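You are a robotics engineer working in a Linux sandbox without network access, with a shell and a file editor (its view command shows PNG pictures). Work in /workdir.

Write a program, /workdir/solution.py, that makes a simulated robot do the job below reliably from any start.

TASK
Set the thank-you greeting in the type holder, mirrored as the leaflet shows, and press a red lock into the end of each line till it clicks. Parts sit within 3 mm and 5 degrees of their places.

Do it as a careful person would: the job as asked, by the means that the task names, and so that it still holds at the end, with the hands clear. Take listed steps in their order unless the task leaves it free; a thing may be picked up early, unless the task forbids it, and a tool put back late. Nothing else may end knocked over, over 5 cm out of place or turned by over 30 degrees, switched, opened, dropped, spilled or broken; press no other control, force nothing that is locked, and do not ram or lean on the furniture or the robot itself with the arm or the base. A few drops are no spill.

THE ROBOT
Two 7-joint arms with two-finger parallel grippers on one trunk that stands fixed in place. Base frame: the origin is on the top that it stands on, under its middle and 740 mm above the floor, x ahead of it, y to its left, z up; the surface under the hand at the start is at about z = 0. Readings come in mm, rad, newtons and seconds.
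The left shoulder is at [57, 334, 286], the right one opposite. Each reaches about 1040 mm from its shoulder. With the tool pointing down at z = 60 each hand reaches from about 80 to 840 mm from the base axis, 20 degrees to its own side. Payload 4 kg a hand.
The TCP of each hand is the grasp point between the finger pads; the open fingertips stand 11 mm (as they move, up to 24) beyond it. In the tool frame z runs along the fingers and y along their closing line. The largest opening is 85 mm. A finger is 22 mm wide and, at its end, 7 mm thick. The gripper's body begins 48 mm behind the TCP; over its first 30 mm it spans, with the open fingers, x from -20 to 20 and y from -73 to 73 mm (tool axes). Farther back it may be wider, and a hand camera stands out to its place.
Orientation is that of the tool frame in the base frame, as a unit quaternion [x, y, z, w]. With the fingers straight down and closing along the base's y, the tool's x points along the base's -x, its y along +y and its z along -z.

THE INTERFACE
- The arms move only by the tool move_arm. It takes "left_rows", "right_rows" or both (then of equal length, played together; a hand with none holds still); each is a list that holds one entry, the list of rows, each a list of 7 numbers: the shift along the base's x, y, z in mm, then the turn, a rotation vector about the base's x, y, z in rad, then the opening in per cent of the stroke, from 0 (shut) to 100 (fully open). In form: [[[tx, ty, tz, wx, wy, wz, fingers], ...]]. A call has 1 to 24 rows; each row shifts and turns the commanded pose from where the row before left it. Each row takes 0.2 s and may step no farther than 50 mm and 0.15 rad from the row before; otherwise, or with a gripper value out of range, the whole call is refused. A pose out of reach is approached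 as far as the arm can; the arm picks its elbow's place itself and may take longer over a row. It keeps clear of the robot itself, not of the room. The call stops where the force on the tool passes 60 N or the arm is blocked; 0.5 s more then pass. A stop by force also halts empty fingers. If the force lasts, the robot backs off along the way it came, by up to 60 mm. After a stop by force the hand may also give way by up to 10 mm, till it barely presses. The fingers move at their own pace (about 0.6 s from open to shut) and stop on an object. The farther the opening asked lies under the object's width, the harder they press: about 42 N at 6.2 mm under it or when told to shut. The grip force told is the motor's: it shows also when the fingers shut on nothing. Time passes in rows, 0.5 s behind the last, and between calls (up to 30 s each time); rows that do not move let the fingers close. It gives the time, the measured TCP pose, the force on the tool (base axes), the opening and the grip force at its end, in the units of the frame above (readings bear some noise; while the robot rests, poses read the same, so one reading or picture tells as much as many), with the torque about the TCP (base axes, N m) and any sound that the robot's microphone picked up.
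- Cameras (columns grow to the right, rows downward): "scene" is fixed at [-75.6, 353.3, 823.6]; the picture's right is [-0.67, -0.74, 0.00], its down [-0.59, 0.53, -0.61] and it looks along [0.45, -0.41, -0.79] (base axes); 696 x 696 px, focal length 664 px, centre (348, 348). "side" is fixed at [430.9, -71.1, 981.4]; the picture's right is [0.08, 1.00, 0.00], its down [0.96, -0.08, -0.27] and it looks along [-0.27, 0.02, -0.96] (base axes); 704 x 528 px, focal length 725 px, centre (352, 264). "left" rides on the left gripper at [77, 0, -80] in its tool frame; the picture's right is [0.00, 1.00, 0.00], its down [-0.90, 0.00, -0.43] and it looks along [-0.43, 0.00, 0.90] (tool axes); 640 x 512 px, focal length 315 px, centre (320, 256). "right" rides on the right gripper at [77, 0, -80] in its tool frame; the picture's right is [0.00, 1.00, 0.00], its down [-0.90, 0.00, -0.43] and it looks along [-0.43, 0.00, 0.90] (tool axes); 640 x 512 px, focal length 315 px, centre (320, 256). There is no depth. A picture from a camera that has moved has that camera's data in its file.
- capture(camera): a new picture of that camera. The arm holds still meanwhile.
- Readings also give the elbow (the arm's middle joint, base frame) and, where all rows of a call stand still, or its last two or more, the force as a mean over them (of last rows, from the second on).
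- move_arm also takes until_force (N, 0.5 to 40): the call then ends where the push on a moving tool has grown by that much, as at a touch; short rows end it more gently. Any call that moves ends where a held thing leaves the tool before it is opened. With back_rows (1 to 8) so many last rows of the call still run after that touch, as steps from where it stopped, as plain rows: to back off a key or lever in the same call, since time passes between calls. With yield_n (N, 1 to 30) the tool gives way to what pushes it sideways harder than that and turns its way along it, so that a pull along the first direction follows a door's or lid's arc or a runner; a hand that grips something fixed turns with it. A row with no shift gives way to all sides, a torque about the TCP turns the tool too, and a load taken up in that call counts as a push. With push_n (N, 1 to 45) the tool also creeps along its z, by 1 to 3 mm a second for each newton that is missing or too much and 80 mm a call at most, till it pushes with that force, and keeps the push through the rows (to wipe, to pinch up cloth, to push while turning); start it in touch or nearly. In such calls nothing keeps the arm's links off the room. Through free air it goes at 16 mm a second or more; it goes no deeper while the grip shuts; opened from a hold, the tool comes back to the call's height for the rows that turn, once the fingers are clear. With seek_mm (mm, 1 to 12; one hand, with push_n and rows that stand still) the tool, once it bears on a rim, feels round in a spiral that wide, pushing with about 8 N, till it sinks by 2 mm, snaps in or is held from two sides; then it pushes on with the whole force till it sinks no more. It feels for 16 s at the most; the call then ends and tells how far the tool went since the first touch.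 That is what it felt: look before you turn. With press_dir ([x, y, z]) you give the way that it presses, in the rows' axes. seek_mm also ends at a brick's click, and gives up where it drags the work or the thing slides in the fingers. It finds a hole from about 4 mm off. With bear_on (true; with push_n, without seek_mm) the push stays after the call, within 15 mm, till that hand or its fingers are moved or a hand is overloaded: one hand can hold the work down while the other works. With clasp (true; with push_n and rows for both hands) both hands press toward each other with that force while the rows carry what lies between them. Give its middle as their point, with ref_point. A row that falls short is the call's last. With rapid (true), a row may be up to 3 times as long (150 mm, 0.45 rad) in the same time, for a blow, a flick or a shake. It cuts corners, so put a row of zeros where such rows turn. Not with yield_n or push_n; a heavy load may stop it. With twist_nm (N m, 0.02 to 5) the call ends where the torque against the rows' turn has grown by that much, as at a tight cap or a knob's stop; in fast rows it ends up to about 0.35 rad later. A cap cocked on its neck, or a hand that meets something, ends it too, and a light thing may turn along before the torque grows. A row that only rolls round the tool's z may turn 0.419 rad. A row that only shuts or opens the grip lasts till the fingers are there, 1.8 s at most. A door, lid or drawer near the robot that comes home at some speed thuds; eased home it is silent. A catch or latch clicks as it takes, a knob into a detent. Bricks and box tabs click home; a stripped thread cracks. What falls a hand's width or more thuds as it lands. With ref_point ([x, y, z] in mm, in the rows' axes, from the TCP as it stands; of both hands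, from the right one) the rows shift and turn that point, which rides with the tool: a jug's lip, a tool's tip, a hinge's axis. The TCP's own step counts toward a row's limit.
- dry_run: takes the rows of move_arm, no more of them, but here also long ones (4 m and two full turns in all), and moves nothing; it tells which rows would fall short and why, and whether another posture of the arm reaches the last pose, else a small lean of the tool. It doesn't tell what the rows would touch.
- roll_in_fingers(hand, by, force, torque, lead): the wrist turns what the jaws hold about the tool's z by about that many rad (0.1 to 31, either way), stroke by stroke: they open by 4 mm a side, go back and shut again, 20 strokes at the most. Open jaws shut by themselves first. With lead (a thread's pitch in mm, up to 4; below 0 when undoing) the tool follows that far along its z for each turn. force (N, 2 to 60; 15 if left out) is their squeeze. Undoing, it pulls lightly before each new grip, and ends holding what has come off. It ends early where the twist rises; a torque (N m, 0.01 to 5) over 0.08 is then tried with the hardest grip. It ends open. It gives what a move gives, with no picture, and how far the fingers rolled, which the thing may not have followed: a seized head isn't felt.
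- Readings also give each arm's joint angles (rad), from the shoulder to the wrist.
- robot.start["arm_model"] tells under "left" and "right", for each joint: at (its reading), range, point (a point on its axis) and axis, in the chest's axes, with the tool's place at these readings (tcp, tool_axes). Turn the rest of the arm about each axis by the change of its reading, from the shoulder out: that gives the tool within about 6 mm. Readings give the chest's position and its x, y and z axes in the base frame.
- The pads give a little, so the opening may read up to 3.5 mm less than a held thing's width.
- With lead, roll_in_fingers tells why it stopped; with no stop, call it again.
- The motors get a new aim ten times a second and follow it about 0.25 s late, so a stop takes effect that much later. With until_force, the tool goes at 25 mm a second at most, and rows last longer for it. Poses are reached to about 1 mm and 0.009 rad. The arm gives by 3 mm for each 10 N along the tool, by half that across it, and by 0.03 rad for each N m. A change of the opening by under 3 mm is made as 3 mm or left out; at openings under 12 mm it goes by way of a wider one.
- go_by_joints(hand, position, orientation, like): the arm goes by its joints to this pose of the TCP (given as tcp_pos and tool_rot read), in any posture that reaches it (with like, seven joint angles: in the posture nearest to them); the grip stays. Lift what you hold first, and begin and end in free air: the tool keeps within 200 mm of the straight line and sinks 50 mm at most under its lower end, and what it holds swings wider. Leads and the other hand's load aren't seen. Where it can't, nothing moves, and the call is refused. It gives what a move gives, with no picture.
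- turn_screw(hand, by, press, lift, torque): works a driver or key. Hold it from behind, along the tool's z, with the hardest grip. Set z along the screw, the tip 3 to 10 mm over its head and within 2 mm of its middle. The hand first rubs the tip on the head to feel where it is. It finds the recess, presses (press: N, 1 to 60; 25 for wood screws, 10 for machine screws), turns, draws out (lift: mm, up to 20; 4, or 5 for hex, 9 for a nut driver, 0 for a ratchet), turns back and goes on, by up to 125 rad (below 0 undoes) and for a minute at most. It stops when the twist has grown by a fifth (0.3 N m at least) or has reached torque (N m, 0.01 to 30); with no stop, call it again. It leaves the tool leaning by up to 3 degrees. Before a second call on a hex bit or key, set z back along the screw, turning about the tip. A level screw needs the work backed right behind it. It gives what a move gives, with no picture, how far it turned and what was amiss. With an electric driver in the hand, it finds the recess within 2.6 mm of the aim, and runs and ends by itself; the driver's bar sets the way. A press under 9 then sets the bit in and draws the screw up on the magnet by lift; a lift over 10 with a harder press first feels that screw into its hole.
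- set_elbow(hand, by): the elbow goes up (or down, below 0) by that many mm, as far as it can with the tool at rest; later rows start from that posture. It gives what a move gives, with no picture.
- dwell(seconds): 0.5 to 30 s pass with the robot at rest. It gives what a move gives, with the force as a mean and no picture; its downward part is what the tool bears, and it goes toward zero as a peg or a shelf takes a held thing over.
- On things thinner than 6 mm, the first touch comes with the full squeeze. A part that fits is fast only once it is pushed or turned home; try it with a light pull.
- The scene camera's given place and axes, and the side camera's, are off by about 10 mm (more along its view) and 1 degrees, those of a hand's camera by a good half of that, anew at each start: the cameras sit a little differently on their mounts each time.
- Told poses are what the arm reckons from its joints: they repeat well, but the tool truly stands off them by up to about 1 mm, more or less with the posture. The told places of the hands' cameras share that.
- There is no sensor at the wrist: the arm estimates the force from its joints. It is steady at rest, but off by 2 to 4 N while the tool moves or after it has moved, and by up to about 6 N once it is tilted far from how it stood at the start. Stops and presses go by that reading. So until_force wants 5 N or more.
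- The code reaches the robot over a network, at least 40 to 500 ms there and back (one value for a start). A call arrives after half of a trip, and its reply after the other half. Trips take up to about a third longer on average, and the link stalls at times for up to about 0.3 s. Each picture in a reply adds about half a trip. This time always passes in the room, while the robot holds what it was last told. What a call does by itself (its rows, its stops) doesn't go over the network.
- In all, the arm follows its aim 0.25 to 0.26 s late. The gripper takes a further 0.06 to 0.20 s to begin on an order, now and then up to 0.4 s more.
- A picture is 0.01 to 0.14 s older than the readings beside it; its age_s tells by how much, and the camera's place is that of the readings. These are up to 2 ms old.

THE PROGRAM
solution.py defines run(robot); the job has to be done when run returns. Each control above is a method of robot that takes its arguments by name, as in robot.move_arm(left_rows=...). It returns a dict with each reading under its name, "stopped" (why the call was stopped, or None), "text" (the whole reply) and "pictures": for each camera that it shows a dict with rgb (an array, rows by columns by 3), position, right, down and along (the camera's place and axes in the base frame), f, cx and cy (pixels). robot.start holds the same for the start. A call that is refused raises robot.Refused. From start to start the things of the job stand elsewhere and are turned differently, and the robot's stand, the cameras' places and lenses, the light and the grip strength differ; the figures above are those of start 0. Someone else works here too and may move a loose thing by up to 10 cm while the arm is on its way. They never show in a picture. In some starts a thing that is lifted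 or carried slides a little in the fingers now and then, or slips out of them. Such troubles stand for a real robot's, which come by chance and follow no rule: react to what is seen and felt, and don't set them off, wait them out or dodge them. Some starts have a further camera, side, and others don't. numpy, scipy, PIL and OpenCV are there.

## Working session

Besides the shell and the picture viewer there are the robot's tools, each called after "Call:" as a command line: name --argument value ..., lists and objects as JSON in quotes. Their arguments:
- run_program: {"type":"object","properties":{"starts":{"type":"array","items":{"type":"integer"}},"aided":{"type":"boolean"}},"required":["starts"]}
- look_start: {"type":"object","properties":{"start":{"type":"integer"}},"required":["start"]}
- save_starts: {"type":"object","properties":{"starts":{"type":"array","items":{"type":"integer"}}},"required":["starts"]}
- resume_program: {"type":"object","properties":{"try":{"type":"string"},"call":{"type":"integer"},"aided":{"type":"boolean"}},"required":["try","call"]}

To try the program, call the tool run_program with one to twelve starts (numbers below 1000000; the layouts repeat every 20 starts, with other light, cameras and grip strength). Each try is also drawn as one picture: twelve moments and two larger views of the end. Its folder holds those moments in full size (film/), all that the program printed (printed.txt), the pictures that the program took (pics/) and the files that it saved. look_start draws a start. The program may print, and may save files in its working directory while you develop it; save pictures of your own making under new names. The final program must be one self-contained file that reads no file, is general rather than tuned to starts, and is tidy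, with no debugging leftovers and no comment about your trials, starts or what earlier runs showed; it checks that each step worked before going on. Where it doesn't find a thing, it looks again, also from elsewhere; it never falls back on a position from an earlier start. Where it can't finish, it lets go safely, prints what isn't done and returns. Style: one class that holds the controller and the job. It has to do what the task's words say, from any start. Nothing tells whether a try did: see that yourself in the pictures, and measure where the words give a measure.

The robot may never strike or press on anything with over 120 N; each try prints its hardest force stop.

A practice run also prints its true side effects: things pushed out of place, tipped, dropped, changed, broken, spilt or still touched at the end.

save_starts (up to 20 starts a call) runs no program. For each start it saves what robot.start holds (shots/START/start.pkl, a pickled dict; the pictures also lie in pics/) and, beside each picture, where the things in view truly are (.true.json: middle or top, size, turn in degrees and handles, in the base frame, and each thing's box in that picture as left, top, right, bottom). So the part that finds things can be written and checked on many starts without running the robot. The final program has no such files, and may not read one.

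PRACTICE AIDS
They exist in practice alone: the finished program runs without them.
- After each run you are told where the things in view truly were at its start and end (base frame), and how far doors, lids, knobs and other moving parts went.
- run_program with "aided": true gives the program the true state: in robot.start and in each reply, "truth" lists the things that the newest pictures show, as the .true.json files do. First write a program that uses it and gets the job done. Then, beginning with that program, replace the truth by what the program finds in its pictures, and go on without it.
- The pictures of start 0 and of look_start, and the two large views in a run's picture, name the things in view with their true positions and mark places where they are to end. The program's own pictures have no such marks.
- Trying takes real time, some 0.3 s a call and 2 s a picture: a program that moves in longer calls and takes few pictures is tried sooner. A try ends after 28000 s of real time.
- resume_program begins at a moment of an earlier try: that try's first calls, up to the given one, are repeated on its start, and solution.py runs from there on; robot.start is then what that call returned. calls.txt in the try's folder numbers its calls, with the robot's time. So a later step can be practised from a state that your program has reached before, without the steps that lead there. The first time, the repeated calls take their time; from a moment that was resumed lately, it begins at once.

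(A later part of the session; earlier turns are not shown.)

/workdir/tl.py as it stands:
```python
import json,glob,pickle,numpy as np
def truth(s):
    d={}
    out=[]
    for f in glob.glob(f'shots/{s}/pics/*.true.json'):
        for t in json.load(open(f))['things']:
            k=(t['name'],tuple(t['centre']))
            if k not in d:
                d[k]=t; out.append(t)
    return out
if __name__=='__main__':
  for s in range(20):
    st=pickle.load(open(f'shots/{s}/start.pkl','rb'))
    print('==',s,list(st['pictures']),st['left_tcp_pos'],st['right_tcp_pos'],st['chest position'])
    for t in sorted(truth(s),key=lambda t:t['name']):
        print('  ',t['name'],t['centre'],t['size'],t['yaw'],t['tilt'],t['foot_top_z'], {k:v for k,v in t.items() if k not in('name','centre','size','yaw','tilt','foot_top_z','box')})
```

View /workdir/pics/m0.png

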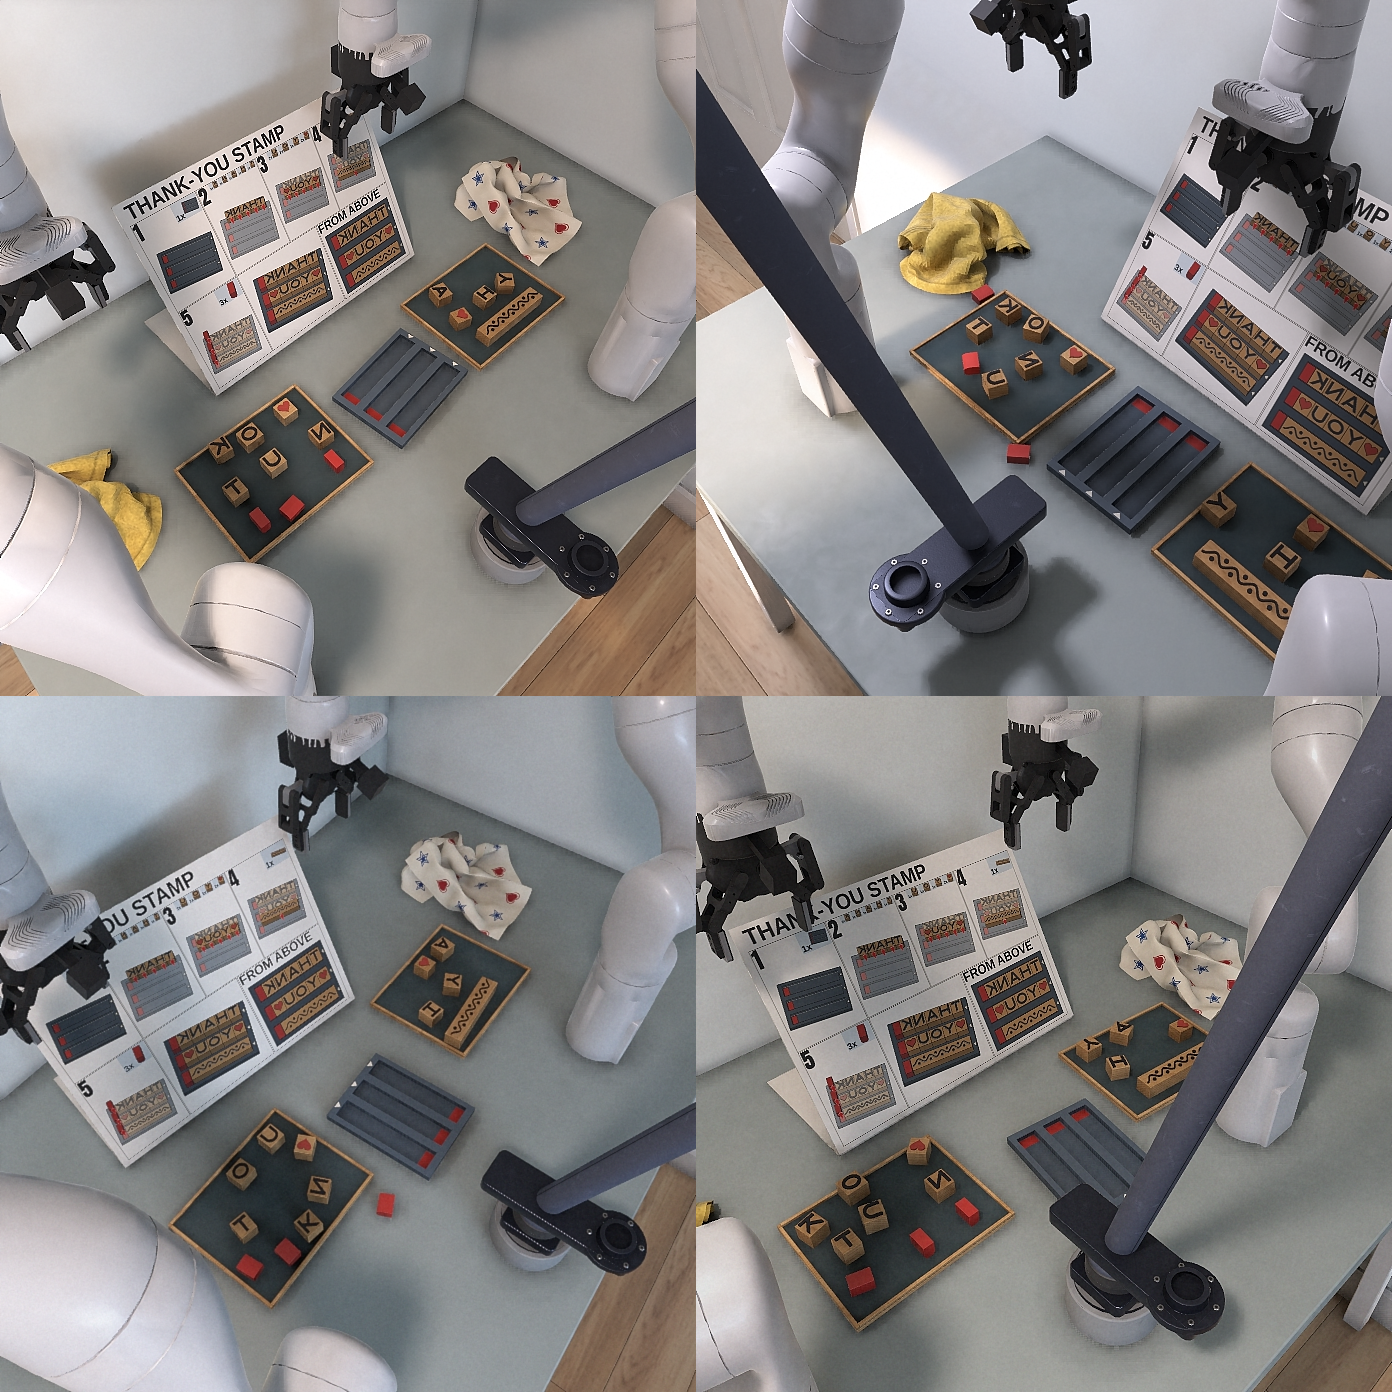

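```bash
cd /workdir; python3 - <<'E'
from tl import *
for s in range(20):
    st=pickle.load(open(f'shots/{s}/start.pkl','rb'))
    T=truth(s)
    print(s,list(st['pictures'])[3:],[ (t['centre'][:2],t['yaw']) for t in T if t['name'] in('type holder','type holder leaflet')], len(T), [(t['name'][:8],t['centre'],t['tilt']) for t in T if t['name'] not in('type holder','type holder leaflet') and (t['tilt']!=0 and t['name']!='line lock' or t['foot_top_z'][0]!=6)], sum(t['tilt']!=0 for t in T))
    print('     ',[(k,np.round(p['position']).tolist(),p['f']) for k,p in st['pictures'].items() if k in ('scene','side')])
E
```

```text
0 ['side'] [([260.0, -67.0], -82.0), ([528.0, -64.0], -89.0)] 16 [] 1
      [('scene', [-76.0, 353.0, 824.0], 664.5), ('side', [431.0, -71.0, 981.0], 725.3)]
1 ['side'] [([236.0, -1.0], -178.0), ([465.0, -27.0], -93.0)] 16 [('line loc', [291.0, 329.0, 7.0], 90), ('line loc', [141.0, 95.0, 7.0], 90)] 3
      [('scene', [-249.0, -355.0, 815.0], 836.9), ('side', [-101.0, -48.0, 1348.0], 725.3)]
2 ['side'] [([222.0, -42.0], 2.0), ([529.0, 18.0], -101.0)] 16 [('line loc', [164.0, 80.0, 7.0], 90)] 3
      [('scene', [9.0, 366.0, 833.0], 683.8), ('side', [-138.0, -80.0, 1272.0], 725.3)]
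3 ['side'] [([154.0, -115.0], 172.0), ([470.0, -102.0], -89.0)] 16 [] 1
      [('scene', [-259.0, 334.0, 677.0], 725.3), ('side', [-153.0, -21.0, 1271.0], 725.3)]
4 ['side'] [([174.0, -86.0], 9.0), ([480.0, 41.0], -85.0)] 16 [] 1
      [('scene', [-157.0, -92.0, 1348.0], 956.1), ('side', [201.0, 253.0, 1018.0], 596.2)]
5 ['side'] [([261.0, -73.0], 168.0), ([518.0, -91.0], -98.0)] 16 [('line loc', [195.0, 322.0, 7.0], 90)] 3
      [('scene', [329.0, -563.0, 799.0], 720.5), ('side', [-25.0, -37.0, 983.0], 691.0)]
6 ['side'] [([250.0, -65.0], -10.0), ([506.0, -188.0], -92.0)] 16 [] 1
      [('scene', [444.0, 608.0, 684.0], 931.8), ('side', [13.0, -92.0, 1006.0], 662.7)]
7 ['side'] [([228.0, -93.0], 173.0), ([499.0, -195.0], -90.0)] 16 [] 1
      [('scene', [-35.0, 402.0, 752.0], 720.6), ('side', [-47.0, -201.0, 925.0], 645.7)]
8 ['side'] [([313.0, -10.0], 177.0), ([543.0, -46.0], -93.0)] 16 [('letter n', [390.0, 95.0, 12.0], 0)] 1
      [('scene', [-97.0, -345.0, 855.0], 783.0), ('side', [-122.0, 56.0, 1316.0], 725.3)]
9 ['side'] [([182.0, -61.0], -65.0), ([509.0, -157.0], -89.0)] 16 [] 3
      [('scene', [-133.0, 304.0, 885.0], 690.5), ('side', [-96.0, -83.0, 1353.0], 725.3)]
10 ['side'] [([271.0, -50.0], -94.0), ([562.0, -99.0], -95.0)] 16 [('line loc', [136.0, 89.0, 7.0], 90)] 3
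      [('scene', [223.0, 521.0, 724.0], 734.8), ('side', [27.0, -62.0, 934.0], 679.8)]
11 ['side'] [([248.0, 1.0], -159.0), ([499.0, -95.0], -100.0)] 16 [] 2
      [('scene', [350.0, 989.0, 889.0], 956.1), ('side', [-252.0, -320.0, 812.0], 615.2)]
12 ['side'] [([217.0, -43.0], 1.0), ([494.0, -92.0], -99.0)] 16 [] 1
      [('scene', [332.0, 579.0, 760.0], 956.1), ('side', [-66.0, 57.0, 986.0], 648.4)]
13 ['side'] [([268.0, -14.0], -88.0), ([535.0, 59.0], -77.0)] 16 [('line loc', [224.0, 360.0, 7.0], 90)] 2
      [('scene', [432.0, 723.0, 773.0], 919.5), ('side', [40.0, -61.0, 1054.0], 725.3)]
14 ['side'] [([277.0, -65.0], -96.0), ([559.0, -114.0], -91.0)] 16 [] 2
      [('scene', [252.0, 557.0, 684.0], 725.3), ('side', [-33.0, -66.0, 914.0], 691.0)]
15 ['side'] [([256.0, -21.0], -21.0), ([485.0, -39.0], -89.0)] 16 [] 1
      [('scene', [-168.0, -377.0, 833.0], 720.1), ('side', [-159.0, 67.0, 1316.0], 725.3)]
16 ['side'] [([210.0, 55.0], -174.0), ([557.0, -66.0], -83.0)] 16 [] 1
      [('scene', [169.0, 1002.0, 1005.0], 956.1), ('side', [-30.0, 189.0, 1016.0], 634.1)]
17 ['side'] [([198.0, -48.0], -92.0), ([488.0, -4.0], -99.0)] 16 [] 1
      [('scene', [422.0, 614.0, 656.0], 870.9), ('side', [-8.0, 165.0, 961.0], 559.1)]
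18 ['side'] [([199.0, -50.0], 172.0), ([482.0, -145.0], -99.0)] 16 [] 0
      [('scene', [-27.0, 475.0, 858.0], 631.0), ('side', [354.0, 59.0, 1045.0], 725.3)]
19 ['side'] [([199.0, 39.0], -12.0), ([488.0, -41.0], -93.0)] 16 [] 1
      [('scene', [-219.0, -219.0, 906.0], 758.7), ('side', [106.0, 240.0, 1094.0], 639.1)]
```

```bash
cd /workdir; mkdir -p dev; cat > dev/base.py <<'E'
import numpy as np, time, json, pickle
from scipy.spatial.transform import Rotation as Rot
from PIL import Image
DOWN=Rot.from_quat([0,1,0,0])
def ori(yaw,pitch=0.):
    return Rot.from_euler('z',yaw,degrees=True)*DOWN*Rot.from_euler('y',pitch,degrees=True)
class B:
    def __init__(s,robot):
        s.r=robot; s.last=robot.start
        s.pos={h:np.array(robot.start[h+'_tcp_pos'],float) for h in('left','right')}
        s.rot={h:Rot.from_quat(robot.start[h+'_tool_rot']) for h in('left','right')}
        s.g={'left':100,'right':100}
    def go(s,h,p=None,R=None,g=None,step=45,extra=0,**kw):
        p=s.pos[h] if p is None else np.array(p,float); R=s.rot[h] if R is None else R
        if g is not None: s.g[h]=g
        d=p-s.pos[h]; w=(R*s.rot[h].inv()).as_rotvec()
        n=int(max(1,np.ceil(np.linalg.norm(d)/step),np.ceil(np.linalg.norm(w)/0.14)))
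        rows=[[*(d/n),*(w/n),s.g[h]] for _ in range(n)]+[[0]*6+[s.g[h]]]*extra
        rows=[[float(x) for x in r] for r in rows]
        for i in range(0,len(rows),24):
            o=s.r.move_arm(**{h+'_rows':[rows[i:i+24]]},**kw)
        s.last=o; s.pos[h]=p; s.rot[h]=R
        if o['stopped']:
            print('STOP',o['stopped']); s.pos[h]=np.array(o[h+'_tcp_pos']); s.rot[h]=Rot.from_quat(o[h+'_tool_rot'])
        return o
    def cap(s,c,name):
        o=s.r.capture(camera=c); p=o['pictures'][c]
        pickle.dump(o,open(name+'.pkl','wb'))
        Image.fromarray(np.array(p['rgb'],np.uint8)).save(name+'.png')
        return o
E
cat dev/base.py > solution.py; cat >> solution.py <<'E'
def run(robot):
    b=B(robot)
    o=b.go('left',[330,160,130],ori(0)); print(o['text'],o.keys(),list(o['pictures']))
    o=b.cap('left','a0'); print(o['text'])
    b.go('left',[300,160,130],ori(0,-25.5)); b.cap('left','a1')
    b.go('left',[225,190,60],ori(0)); b.cap('left','a2')
    b.go('left',[225,190,60],ori(90)); b.cap('left','a3')
    b.go('left',[225,190,150],ori(0))
    b.go('left',[270,-67,70],ori(8)); b.cap('left','a4')
    b.go('left',[260,-67,70],ori(98)); b.cap('left','a5')
    b.go('left',[260,-67,170],ori(0));
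    for i,y in enumerate([60,-60,-180]):
        b.go('left',[400,y,150],ori(0,-38)); b.cap('left','l%d'%i)
        b.go('left',[440,y,230],ori(0,-38)); b.cap('left','m%d'%i)
        if i==1: 
            b.go('right',[330,-380,230],ori(0))
    b.go('left',[300,250,200],ori(0))
    b.go('right',[250,-280,60],ori(0)); b.cap('right','b0')
    b.go('right',[300,-280,80],ori(0)); o=b.cap('right','b1')
    print(o.get('truth'))
E
python3 - <<'E'
import sys; sys.path.insert(0,'/workdir/dev')
from base import *
for p in (0,-25.5,-38,25.5):
    R=ori(0,p); print(p,R.apply([0,0,1]),R.apply([-.43,0,.9]),R.apply([77,0,-80]))
E
```

```text
0 [ 0.  0. -1.] [ 0.43  0.   -0.9 ] [-77.   0.  80.]
-25.5 [ 0.4305111   0.         -0.90258528] [ 0.77557166  0.         -0.62720698] [-103.93995464    0.           39.05746829]
-38 [ 0.61566148  0.         -0.78801075] [ 0.89293995  0.         -0.44447524] [-109.92974605    0.           15.63492669]
25.5 [-0.4305111   0.         -0.90258528] [ 6.51685143e-04  0.00000000e+00 -9.97446528e-01] [-35.05817915   0.         105.3561772 ]
```

```bash
cd /workdir; cat dev/base.py > solution.py; cat >> solution.py <<'E'
def run(robot):
    b=B(robot)
    b.go('right',[330,-400,250],ori(0))
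    o=b.go('left',[330,160,130],ori(0)); print(o['text'],o.keys(),list(o['pictures']))
    o=b.cap('left','a0'); print(o['text'])
    b.go('left',[320,160,130],ori(0,25.5)); b.cap('left','a1')
    b.go('left',[225,190,60],ori(0)); b.cap('left','a2')
    b.go('left',[225,190,60],ori(90)); b.cap('left','a3')
    b.go('left',[225,190,150],ori(0))
    b.go('left',[270,-67,70],ori(8)); b.cap('left','a4')
    b.go('left',[260,-67,70],ori(98)); b.cap('left','a5')
    b.go('left',[260,-67,170],ori(0));
    for i,y in enumerate([60,-60,-180]):
        b.go('left',[440,y,150],ori(0,-38)); b.cap('left','l%d'%i)
        b.go('left',[480,y,240],ori(0,-38)); b.cap('left','m%d'%i)
    b.go('left',[300,250,200],ori(0))
    b.go('right',[250,-280,60],ori(0)); b.cap('right','b0')
    b.go('right',[300,-280,80],ori(0)); o=b.cap('right','b1')
    print(o.get('truth'))
E
```

```text
(no output)
```

Call:
run_program --starts '[0]' --aided true

```text
start 0: the program ran to its end; ended at 51 s after 32 calls; force stops 0; side effects: none; picture: runs/002_start0/film.png
truly, at the start (base frame, mm): type holder middle [260.0, -67.0, 7.0], turned -82.0 degrees; letter t block middle [283.0, 215.0, 18.0], turned -91.0 degrees; letter h block middle [285.0, -280.0, 18.0], turned -90.0 degrees; letter a block middle [336.0, -232.0, 18.0], turned 166.0 degrees; letter n block middle [272.0, 79.0, 18.0], turned 87.0 degrees; letter k block middle [346.0, 194.0, 18.0], turned -96.0 degrees; heart type block middle [334.0, 91.0, 18.0], turned -91.0 degrees; letter y block middle [283.0, -328.0, 18.0], turned -44.0 degrees; letter o block middle [334.0, 153.0, 18.0], turned -91.0 degrees; letter u block middle [282.0, 154.0, 18.0], turned -91.0 degrees; heart type block middle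 [281.0, -218.0, 18.0], turned 164.0 degrees; wavy border stamp middle [233.0, -280.0, 18.0], turned -90.0 degrees; line lock middle [231.0, 216.0, 16.0], turned -91.0 degrees; line lock middle [218.0, 175.0, 13.0], turned -172.0 degrees; line lock middle [230.0, 92.0, 16.0], turned -91.0 degrees; type holder leaflet middle [528.0, -64.0, 133.0], turned -89.0 degrees
truly, at the end (base frame, mm): type holder middle [260.0, -67.0, 7.0], turned -82.0 degrees; letter t block middle [283.0, 215.0, 18.0], turned -91.0 degrees; letter h block middle [285.0, -280.0, 18.0], turned -90.0 degrees; letter a block middle [336.0, -232.0, 18.0], turned 166.0 degrees; letter n block middle [272.0, 79.0, 18.0], turned 87.0 degrees; letter k block middle [346.0, 194.0, 18.0], turned -96.0 degrees; heart type block middle [334.0, 91.0, 18.0], turned -91.0 degrees; letter y block middle [283.0, -328.0, 18.0], turned -44.0 degrees; letter o block middle [334.0, 153.0, 18.0], turned -91.0 degrees; letter u block middle [285.0, 123.0, 18.0], turned -90.0 degrees; heart type block middle [281.0, -218.0, 18.0], turned 164.0 degrees; wavy border stamp middle [233.0, -280.0, 18.0], turned -90.0 degrees; line lock middle [231.0, 216.0, 16.0], turned -91.0 degrees; line lock middle [218.0, 175.0, 13.0], turned -172.0 degrees; line lock middle [230.0, 92.0, 16.0], turned -91.0 degrees; second type board middle [285.0, -280.0, 5.0], turned -90.0 degrees
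right_tcp_pos', 'right_tool_rot', 'right_ft_force', 'right_moment', 'right_grip_width', 'right_finger_force', 'right_joint angles', 'right_elbow', "left joints allow a turn about the tool's z of", 'chest position', 'chest axes', 'truth', 'pictures']) []
taken
[{'name': 'type holder', 'centre': [260.0, -67.0, 7.0], 'size': [165.0, 126.0, 13.0], 'yaw': -82.0, 'tilt': 0, 'foot_top_z': [0.0, 13.0]}, {'name': 'letter t block', 'centre': [283.0, 215.0, 18.0], 'size': [24.0, 26.0, 23.0], 'yaw': -91.0, 'tilt': 0, 'foot_top_z': [6.0, 29.0]}, {'name': 'letter h block', 'centre': [285.0, -280.0, 18.0], 'size': [26.0, 26.0, 23.0], 'yaw': -90.0, 'tilt': 0, 'foot_top_z': [6.0, 29.0]}, {'name': 'letter a block', 'centre': [336.0, -232.0, 18.0], 'size': [28.0, 26.0, 23.0], 'yaw': 166.0, 'tilt': 0, 'foot_top_z': [6.0, 29.0]}, {'name': 'letter n block', 'centre': [272.0, 79.0, 18.0], 'size': [26.0, 26.0, 23.0], 'yaw': 87.0, 'tilt': 0, 'foot_top_z': [6.0, 29.0]}, {'name': 'letter k block', 'centre': [346.0, 194.0, 18.0], 'size': [25.0, 26.0, 23.0], 'yaw': -96.0, 'tilt': 0, 'foot_top_z': [6.0, 29.0]}, {'name': 'heart type block', 'centre': [334.0, 91.0, 18.0], 'size': [24.0, 26.0, 23.0], 'yaw': -91.0, 'tilt': 0, 'foot_top_z': [6.0, 29.0]}, {'name': 'letter y block', 'centre': [283.0, -328.0, 18.0], 'size': [27.0, 26.0, 23.0], 'yaw': -44.0, 'tilt': 0, 'foot_top_z': [6.0, 29.0]}, {'name': 'letter o block', 'centre': [334.0, 153.0, 18.0], 'size': [28.0, 26.0, 23.0], 'yaw': -91.0, 'tilt': 0, 'foot_top_z': [6.0, 29.0]}, {'name': 'letter u block', 'centre': [285.0, 123.0, 18.0], 'size': [26.0, 26.0, 23.0], 'yaw': -90.0, 'tilt': 0, 'foot_top_z': [6.0, 29.0]}, {'name': 'heart type block', 'centre': [281.0, -218.0, 18.0], 'size': [24.0, 26.0, 23.0], 'yaw': 164.0, 'tilt': 0, 'foot_top_z': [6.0, 29.0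]}, {'name': 'wavy border stamp', 'centre': [233.0, -280.0, 18.0], 'size': [129.0, 26.0, 23.0], 'yaw': -90.0, 'tilt': 0, 'foot_top_z': [6.0, 29.0]}, {'name': 'line lock', 'centre': [231.0, 216.0, 16.0], 'size': [14.0, 26.0, 20.0], 'yaw': -91.0, 'tilt': 0, 'foot_top_z': [6.0, 26.0]}, {'name': 'line lock', 'centre': [218.0, 175.0, 13.0], 'size': [14.0, 26.0, 20.0], 'yaw': -172.0, 'tilt': 90, 'foot_top_z': [6.0, 20.0]}, {'name': 'line lock', 'centre': [230.0, 92.0, 16.0], 'size': [14.0, 26.0, 20.0], 'yaw': -91.0, 'tilt': 0, 'foot_top_z': [6.0, 26.0]}, {'name': 'second type board', 'centre': [285.0, -280.0, 5.0], 'size': [210.0, 170.0, 10.0], 'yaw': -90.0, 'tilt': 0, 'foot_top_z': [0.0, 10.0]}]
```

```bash
cd /workdir/runs/002_start0; ls . pics; head -c 1800 printed.txt; cat calls.txt | head -20; python3 -c "
from PIL import Image
def mont(ns,out,c=2):
    im=Image.new('RGB',(640*c,512*((len(ns)+c-1)//c)))
    for i,n in enumerate(ns): im.paste(Image.open(n+'.png').rotate(180),(640*(i%c),512*(i//c)))
    im.save(out)
mont(['m0','m1','m2','l0','l1','l2'],'/workdir/pics/leaf.png',3)
mont(['a0','a1','a2','a3','a4','a5'],'/workdir/pics/parts.png',3)
"
```

```text
.:
a0.pkl
a0.png
a1.pkl
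a1.png
a2.pkl
a2.png
a3.pkl
a3.png
a4.pkl
a4.png
a5.pkl
a5.png
b0.pkl
b0.png
b1.pkl
b1.png
calls.txt
film
film.png
l0.pkl
l0.png
l1.pkl
l1.png
l2.pkl
l2.png
m0.pkl
m0.png
m1.pkl
m1.png
m2.pkl
m2.png
pics
printed.txt
solution.py

pics:
000_left.json
000_left.png
000_right.json
000_right.png
000_scene.json
000_scene.png
000_side.json
000_side.png
003_left.json
003_left.png
006_left.json
006_left.png
008_left.json
008_left.png
011_left.json
011_left.png
015_left.json
015_left.png
017_left.json
017_left.png
021_left.json
021_left.png
023_left.json
023_left.png
026_left.json
026_left.png
028_left.json
028_left.png
031_left.json
031_left.png
033_left.json
033_left.png
037_right.json
037_right.png
039_right.json
039_right.png
time_s: 4.4
left_tcp_pos: [329.6, 159.7, 130.2]
left_tool_rot: [0.0, 1.0, 0.001, 0.001]
left_ft_force: [0.9, -1.7, 0.3]
left_moment: [0.16, 0.25, 0.05]
left_grip_width: 85.1
left_finger_force: 0.1
left_joint angles: [-0.227, 0.55, -1.087, 2.152, 0.675, 0.838, 1.857]
left_elbow: [268.0, 387.1, 648.0]
right_tcp_pos: [329.7, -399.9, 250.2]
right_tool_rot: [0.001, 1.0, 0.0, 0.001]
right_ft_force: [-0.9, -1.1, 0.5]
right_moment: [0.07, 0.02, 0.07]
right_grip_width: 85.1
right_finger_force: 0.1
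right_joint angles: [-1.588, 0.257, -1.546, 2.03, 0.284, 1.121, 3.056]
right_elbow: [47.0, -429.9, 693.9]
left joints allow a turn about the tool's z of: [1.92, -6.283]
chest position: [0.1, -0.0, 285.9]
chest axes: [[1.0, 0.0, 0.0], [0.0, 1.0, 0.0], [0.0, 0.0, 1.0]] dict_keys(['stopped', 'text', 'time_s', 'left_tcp_pos', 'left_tool_rot', 'left_ft_force', 'left_moment', 'left_grip_width', 'left_finger_force', 'left_joint angles', 'left_elbow', 'right_tcp_pos', 'right_tool_rot', 'right_ft_force', 'right_moment', 'right_grip_width', 'right_finger_force', 'right_joint angles', 'right_elbow', "left joints allow a turn about the tool's z of", 'chest position', 'chest axes', 'truth', 'pictures']) []
taken
[{'name': 'type holder', 'centre': [260.0, -67.0, 7.0], 'size': [165.0, 126.0, 13.0], 'yaw': -82.0, 'tilt': 0, 'foot_top_z': [0.0, 13.0]}, {'name': 'letter t block', 'centre': [283.0, 215.0, 18.0], 'size': [24.0, 26.0, 23.0], 'yaw': -91.0, 'tilt': 0, 'foot_top_z': [6.0, 29.0]}, {'name': 'letter h block', 'centre': [285.0, -280.0, 18.0], 'size': [26.0, 26.0, 23.0], 'yaw': -90.0, 'tilt': 0, 'foot_top_z': [6.0, 29.0]}, {'name': 'letter a block', 'centre': [336.0, -232.0, 18.0], 'size': [28.0, 26.0, 23.0], 'yaw': 166.0, 'tilt': 0, 'foot_top_z': [6.0, 29.0]}, {'name': 'letter n block', 'centre':1 2.5 s move_arm
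2 4.4 s move_arm
3 4.7 s capture
4 6.5 s move_arm
5 6.8 s capture
6 10.3 s move_arm
7 10.5 s capture
8 14.1 s move_arm
9 14.4 s capture
10 17.8 s move_arm
11 20.2 s move_arm
12 20.4 s capture
13 23.9 s move_arm
14 24.1 s capture
15 27.8 s move_arm
16 29.6 s move_arm
17 29.8 s capture
18 31.4 s move_arm
19 31.7 s capture
20 34.3 s move_arm
```

View /workdir/pics/leaf.png

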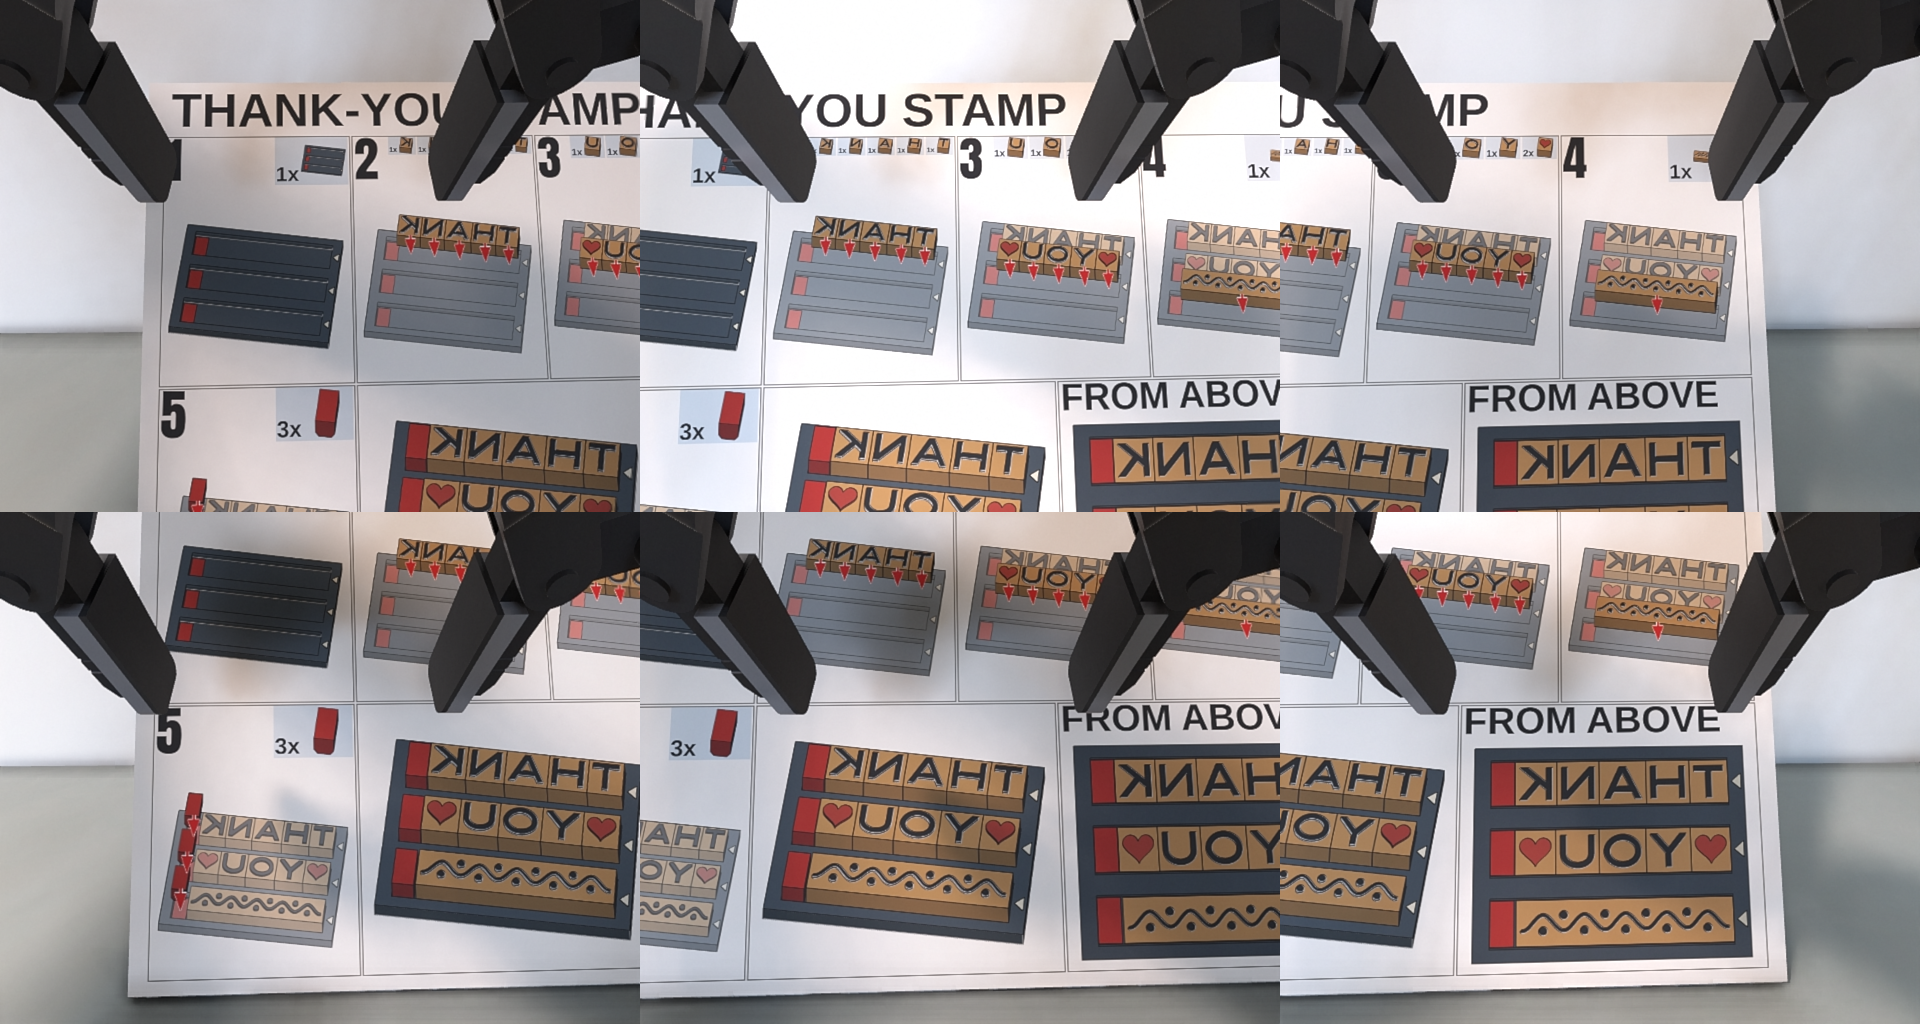

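View /workdir/pics/parts.png

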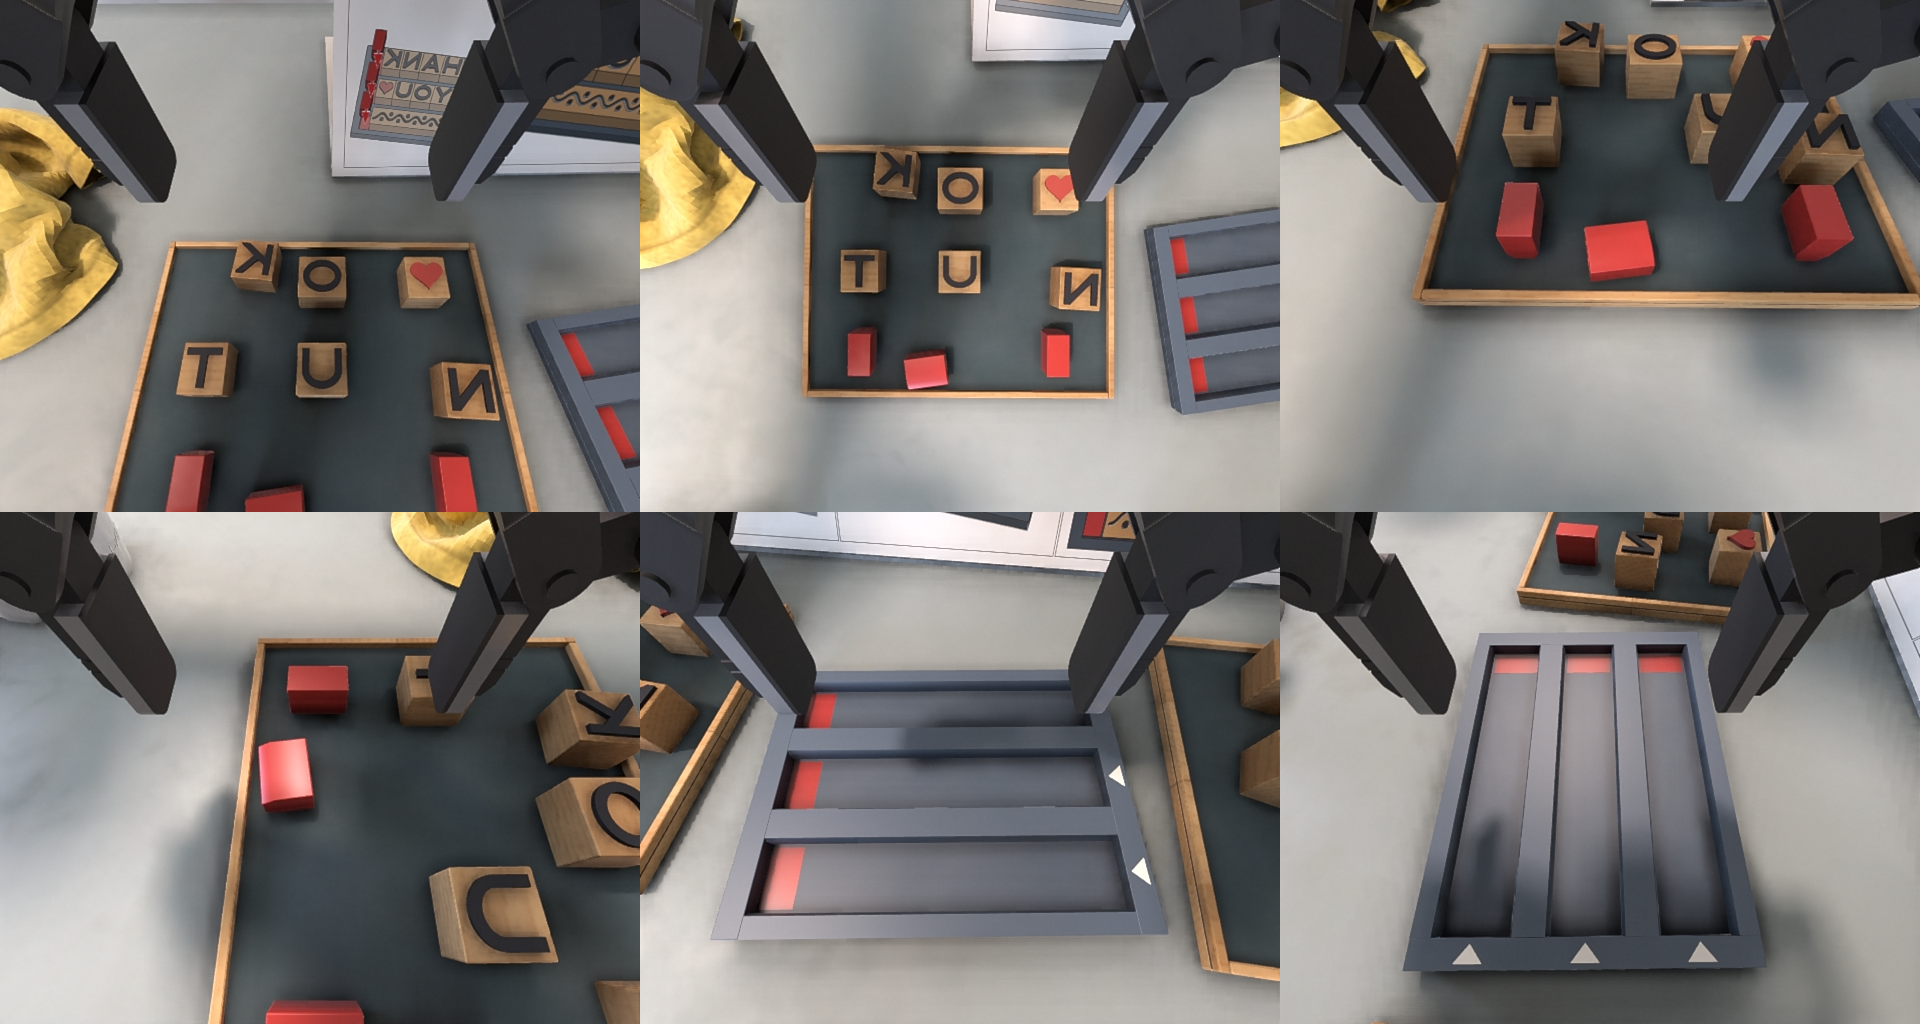

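```bash
cd /workdir/runs/002_start0; python3 -c "
from PIL import Image
im=Image.new('RGB',(1280,1024))
im.paste(Image.open('b0.png').rotate(180),(0,0));im.paste(Image.open('b1.png').rotate(180),(640,0))
im.paste(Image.open('l2.png').rotate(180).crop((180,215,500,471)).resize((640,512),Image.LANCZOS),(0,512))
im.paste(Image.open('a3.png').rotate(180).crop((230,110,450,320)).resize((536,512),Image.LANCZOS),(640,512))
im.save('/workdir/pics/x.png')
"; cat pics/000_left.json pics/003_left.json; ls film
```

```text
{"position": [390.3, 278.3, 338.3], "right": [-0.0011, 1.0, -0.0001], "down": [0.9033, 0.001, 0.429], "along": [0.429, 0.0004, -0.9033], "f": 315.3, "cx": 320.0, "cy": 256.0, "age_s": 0.024}{"position": [253.1, 160.8, 210.5], "right": [-0.0006, 1.0, 0.0009], "down": [0.9031, 0.0002, 0.4294], "along": [0.4294, 0.001, -0.9031], "f": 315.3, "cx": 320.0, "cy": 256.0, "age_s": 0.022}00_0s.png
01_6s.png
02_6s.png
03_14s.png
04_20s.png
05_28s.png
06_28s.png
07_34s.png
08_40s.png
09_46s.png
10_46s.png
11_51s.png
```

View /workdir/pics/x.png

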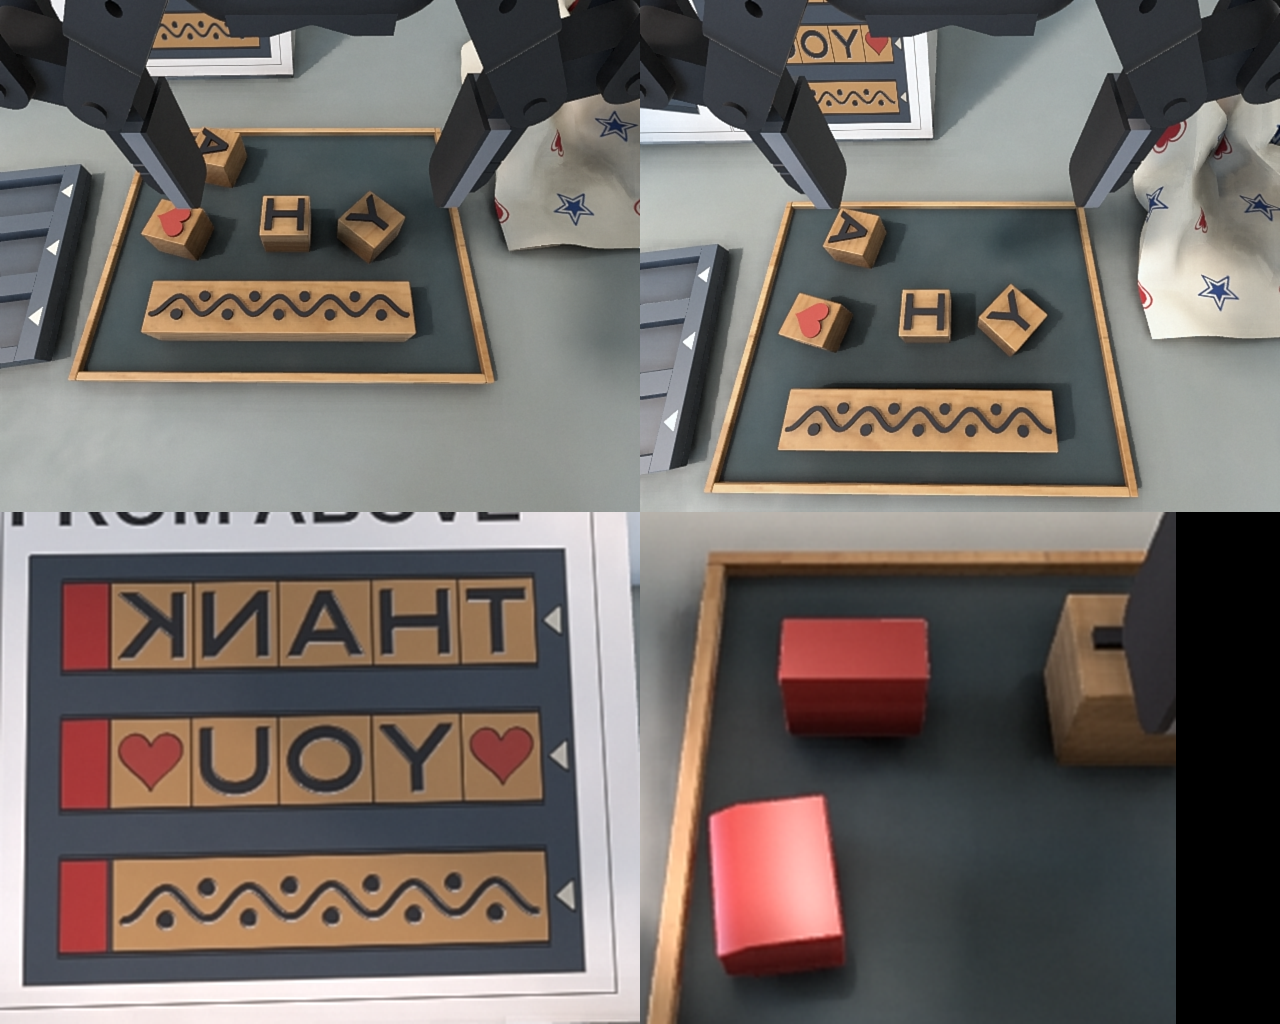

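View /workdir/runs/002_start0/film.png

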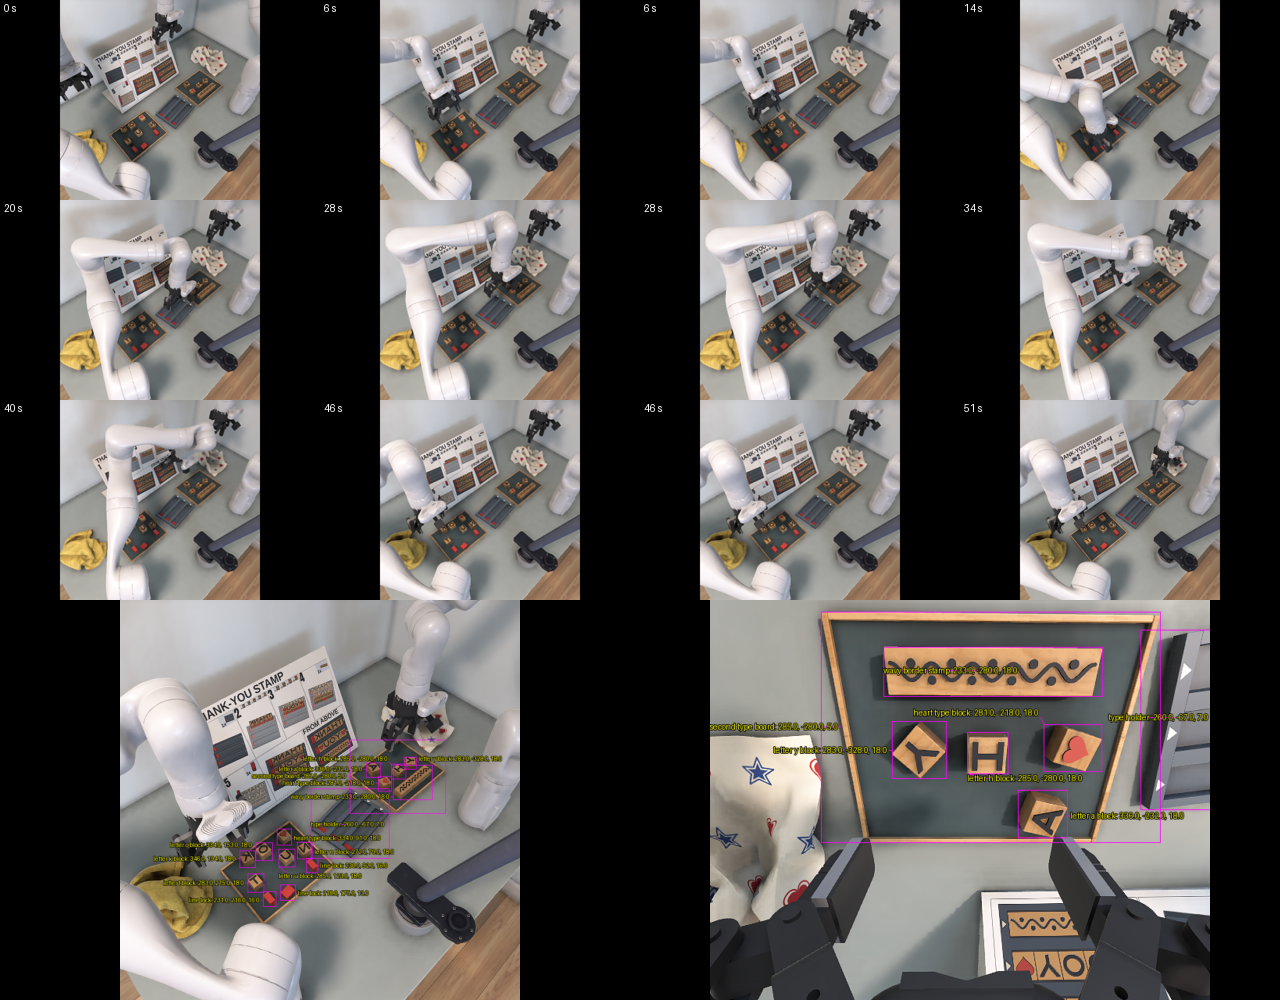

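```bash
cd /workdir; cat dev/base.py > solution.py; cat >> solution.py <<'E'
def run(robot):
    b=B(robot)
    b.go('right',[330,-400,250],ori(0))
    b.go('left',[300,60,160],ori(0))
    k=0
    c=np.array([260,-67])
    for yaw,pit,z,off in [(-40,0,110,10),(8,0,110,10),(8,25,120,50),(50,0,90,10),(98,0,110,20),(98,25,90,50),(98,0,50,0),(140,0,90,10),(188,0,90,10),(188,20,140,40),(98,-15,70,0)]:
        d=np.array([np.cos(np.radians(yaw)),np.sin(np.radians(yaw))])
        o=b.go('left',[*(c+off*d),z],ori(yaw,pit),extra=1); o2=b.cap('left','h%d'%k); k+=1
        print(o['left_tcp_pos'],o2['left_tcp_pos'],o2['left_joint angles'],o2['left_elbow'])
    b.go('left',[260,60,140],ori(0))
    for k,(x,y) in enumerate([(283,215),(272,79),(340,175),(334,91),(282,140),(225,190)]):
        b.go('left',[x+50,y,62],ori(0,25),extra=1); b.cap('left','g%d'%k)
    b.go('left',[225,175,55],ori(0,0),extra=1); b.cap('left','g6')
    b.go('left',[225,175,55],ori(90,0),extra=1); b.cap('left','g7')
    b.go('left',[225,175,55],ori(180,0),extra=1); b.cap('left','g8')
    b.go('left',[225,175,120],ori(90,0))
    b.go('left',[140,170,60],ori(90,0))
    for g in (100,60,42,31,16,0):
        b.go('left',[140,170,40],g=g,extra=4)
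        b.cap('left','f%d'%g)
        o=b.go('left',[140,170,0],step=3,until_force=6)
        o=robot.dwell(seconds=0.5)
        print(g,o['left_tcp_pos'],o['left_ft_force'],o['left_grip_width'])
    b.go('left',[140,170,150],g=31)
    b.go('left',[300,200,200],ori(0))
    for k,(x,y) in enumerate([(233,-280),(285,-300),(310,-225)]):
        b.go('right',[x+50,y,150],ori(0,25))
        b.go('right',[x+50,y,62],ori(0,25),extra=1); b.cap('right','r%d'%k)
    b.go('right',[300,-200,150],ori(0))
    for k,(yaw,pit,z,off) in enumerate([(8,0,110,10),(50,0,90,10),(98,0,110,20),(98,25,90,50),(188,0,90,10)]):
        d=np.array([np.cos(np.radians(yaw)),np.sin(np.radians(yaw))])
        o=b.go('right',[*(c+off*d),z],ori(yaw,pit),extra=1); o2=b.cap('right','i%d'%k)
        print(o['right_tcp_pos'],o2['right_tcp_pos'],o2['right_joint angles'],o2['right_elbow'])
    b.go('right',[300,-150,220],ori(90,0))
    b.go('right',[300,-60,250],ori(90,-55))
    b.go('left',[300,130,190],ori(0)); b.cap('right','s0')
    b.go('left',[300,130,190],ori(90)); b.cap('right','s1')
    print(robot.dry_run(left_rows=[[[0,0,0,0,0,-2.5,30],[-200,-100,-100,0,0,0,30]]]))
E
```

```text
(no output)
```

Call:
run_program --starts '[0]'

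```text
start 0: the program crashed; ended at 7 s after 4 calls; force stops 0; side effects: none; picture: runs/003_start0/film.png
truly, at the start (base frame, mm): type holder middle [260.0, -67.0, 7.0], turned -82.0 degrees; letter t block middle [283.0, 215.0, 18.0], turned -91.0 degrees; letter h block middle [285.0, -280.0, 18.0], turned -90.0 degrees; letter a block middle [336.0, -232.0, 18.0], turned 166.0 degrees; letter n block middle [272.0, 79.0, 18.0], turned 87.0 degrees; letter k block middle [346.0, 194.0, 18.0], turned -96.0 degrees; heart type block middle [334.0, 91.0, 18.0], turned -91.0 degrees; letter y block middle [283.0, -328.0, 18.0], turned -44.0 degrees; letter o block middle [334.0, 153.0, 18.0], turned -91.0 degrees; letter u block middle [282.0, 154.0, 18.0], turned -91.0 degrees; heart type block middle [281.0, -218.0, 18.0], turned 164.0 degrees; wavy border stamp middle [233.0, -280.0, 18.0], turned -90.0 degrees; line lock middle [231.0, 216.0, 16.0], turned -91.0 degrees; line lock middle [218.0, 175.0, 13.0], turned -172.0 degrees; line lock middle [230.0, 92.0, 16.0], turned -91.0 degrees; type holder leaflet middle [528.0, -64.0, 133.0], turned -89.0 degrees
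truly, at the end (base frame, mm): type holder middle [260.0, -67.0, 7.0], turned -82.0 degrees; letter t block middle [283.0, 215.0, 18.0], turned -91.0 degrees; letter h block middle [285.0, -280.0, 18.0], turned -90.0 degrees; letter a block middle [336.0, -232.0, 18.0], turned 166.0 degrees; letter n block middle [272.0, 79.0, 18.0], turned 87.0 degrees; letter k block middle [346.0, 194.0, 18.0], turned -96.0 degrees; heart type block middle [334.0, 91.0, 18.0], turned -91.0 degrees; letter y block middle [283.0, -328.0, 18.0], turned -44.0 degrees; letter o block middle [334.0, 153.0, 18.0], turned -91.0 degrees; letter u block middle [282.0, 154.0, 18.0], turned -91.0 degrees; heart type block middle [281.0, -218.0, 18.0], turned 164.0 degrees; wavy border stamp middle [233.0, -280.0, 18.0], turned -90.0 degrees; line lock middle [231.0, 216.0, 16.0], turned -91.0 degrees; line lock middle [218.0, 175.0, 13.0], turned -172.0 degrees; line lock middle [230.0, 92.0, 16.0], turned -91.0 degrees; second type board middle [285.0, -280.0, 5.0], turned -90.0 degrees
Traceback (most recent call last):
  File "solution.py", line 40, in run
    print(o['left_tcp_pos'],o2['left_tcp_pos'],o2['left_joint angles'],o2['left_elbow'])
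                            ~~^^^^^^^^^^^^^^^^
KeyError: 'left_tcp_pos'
```

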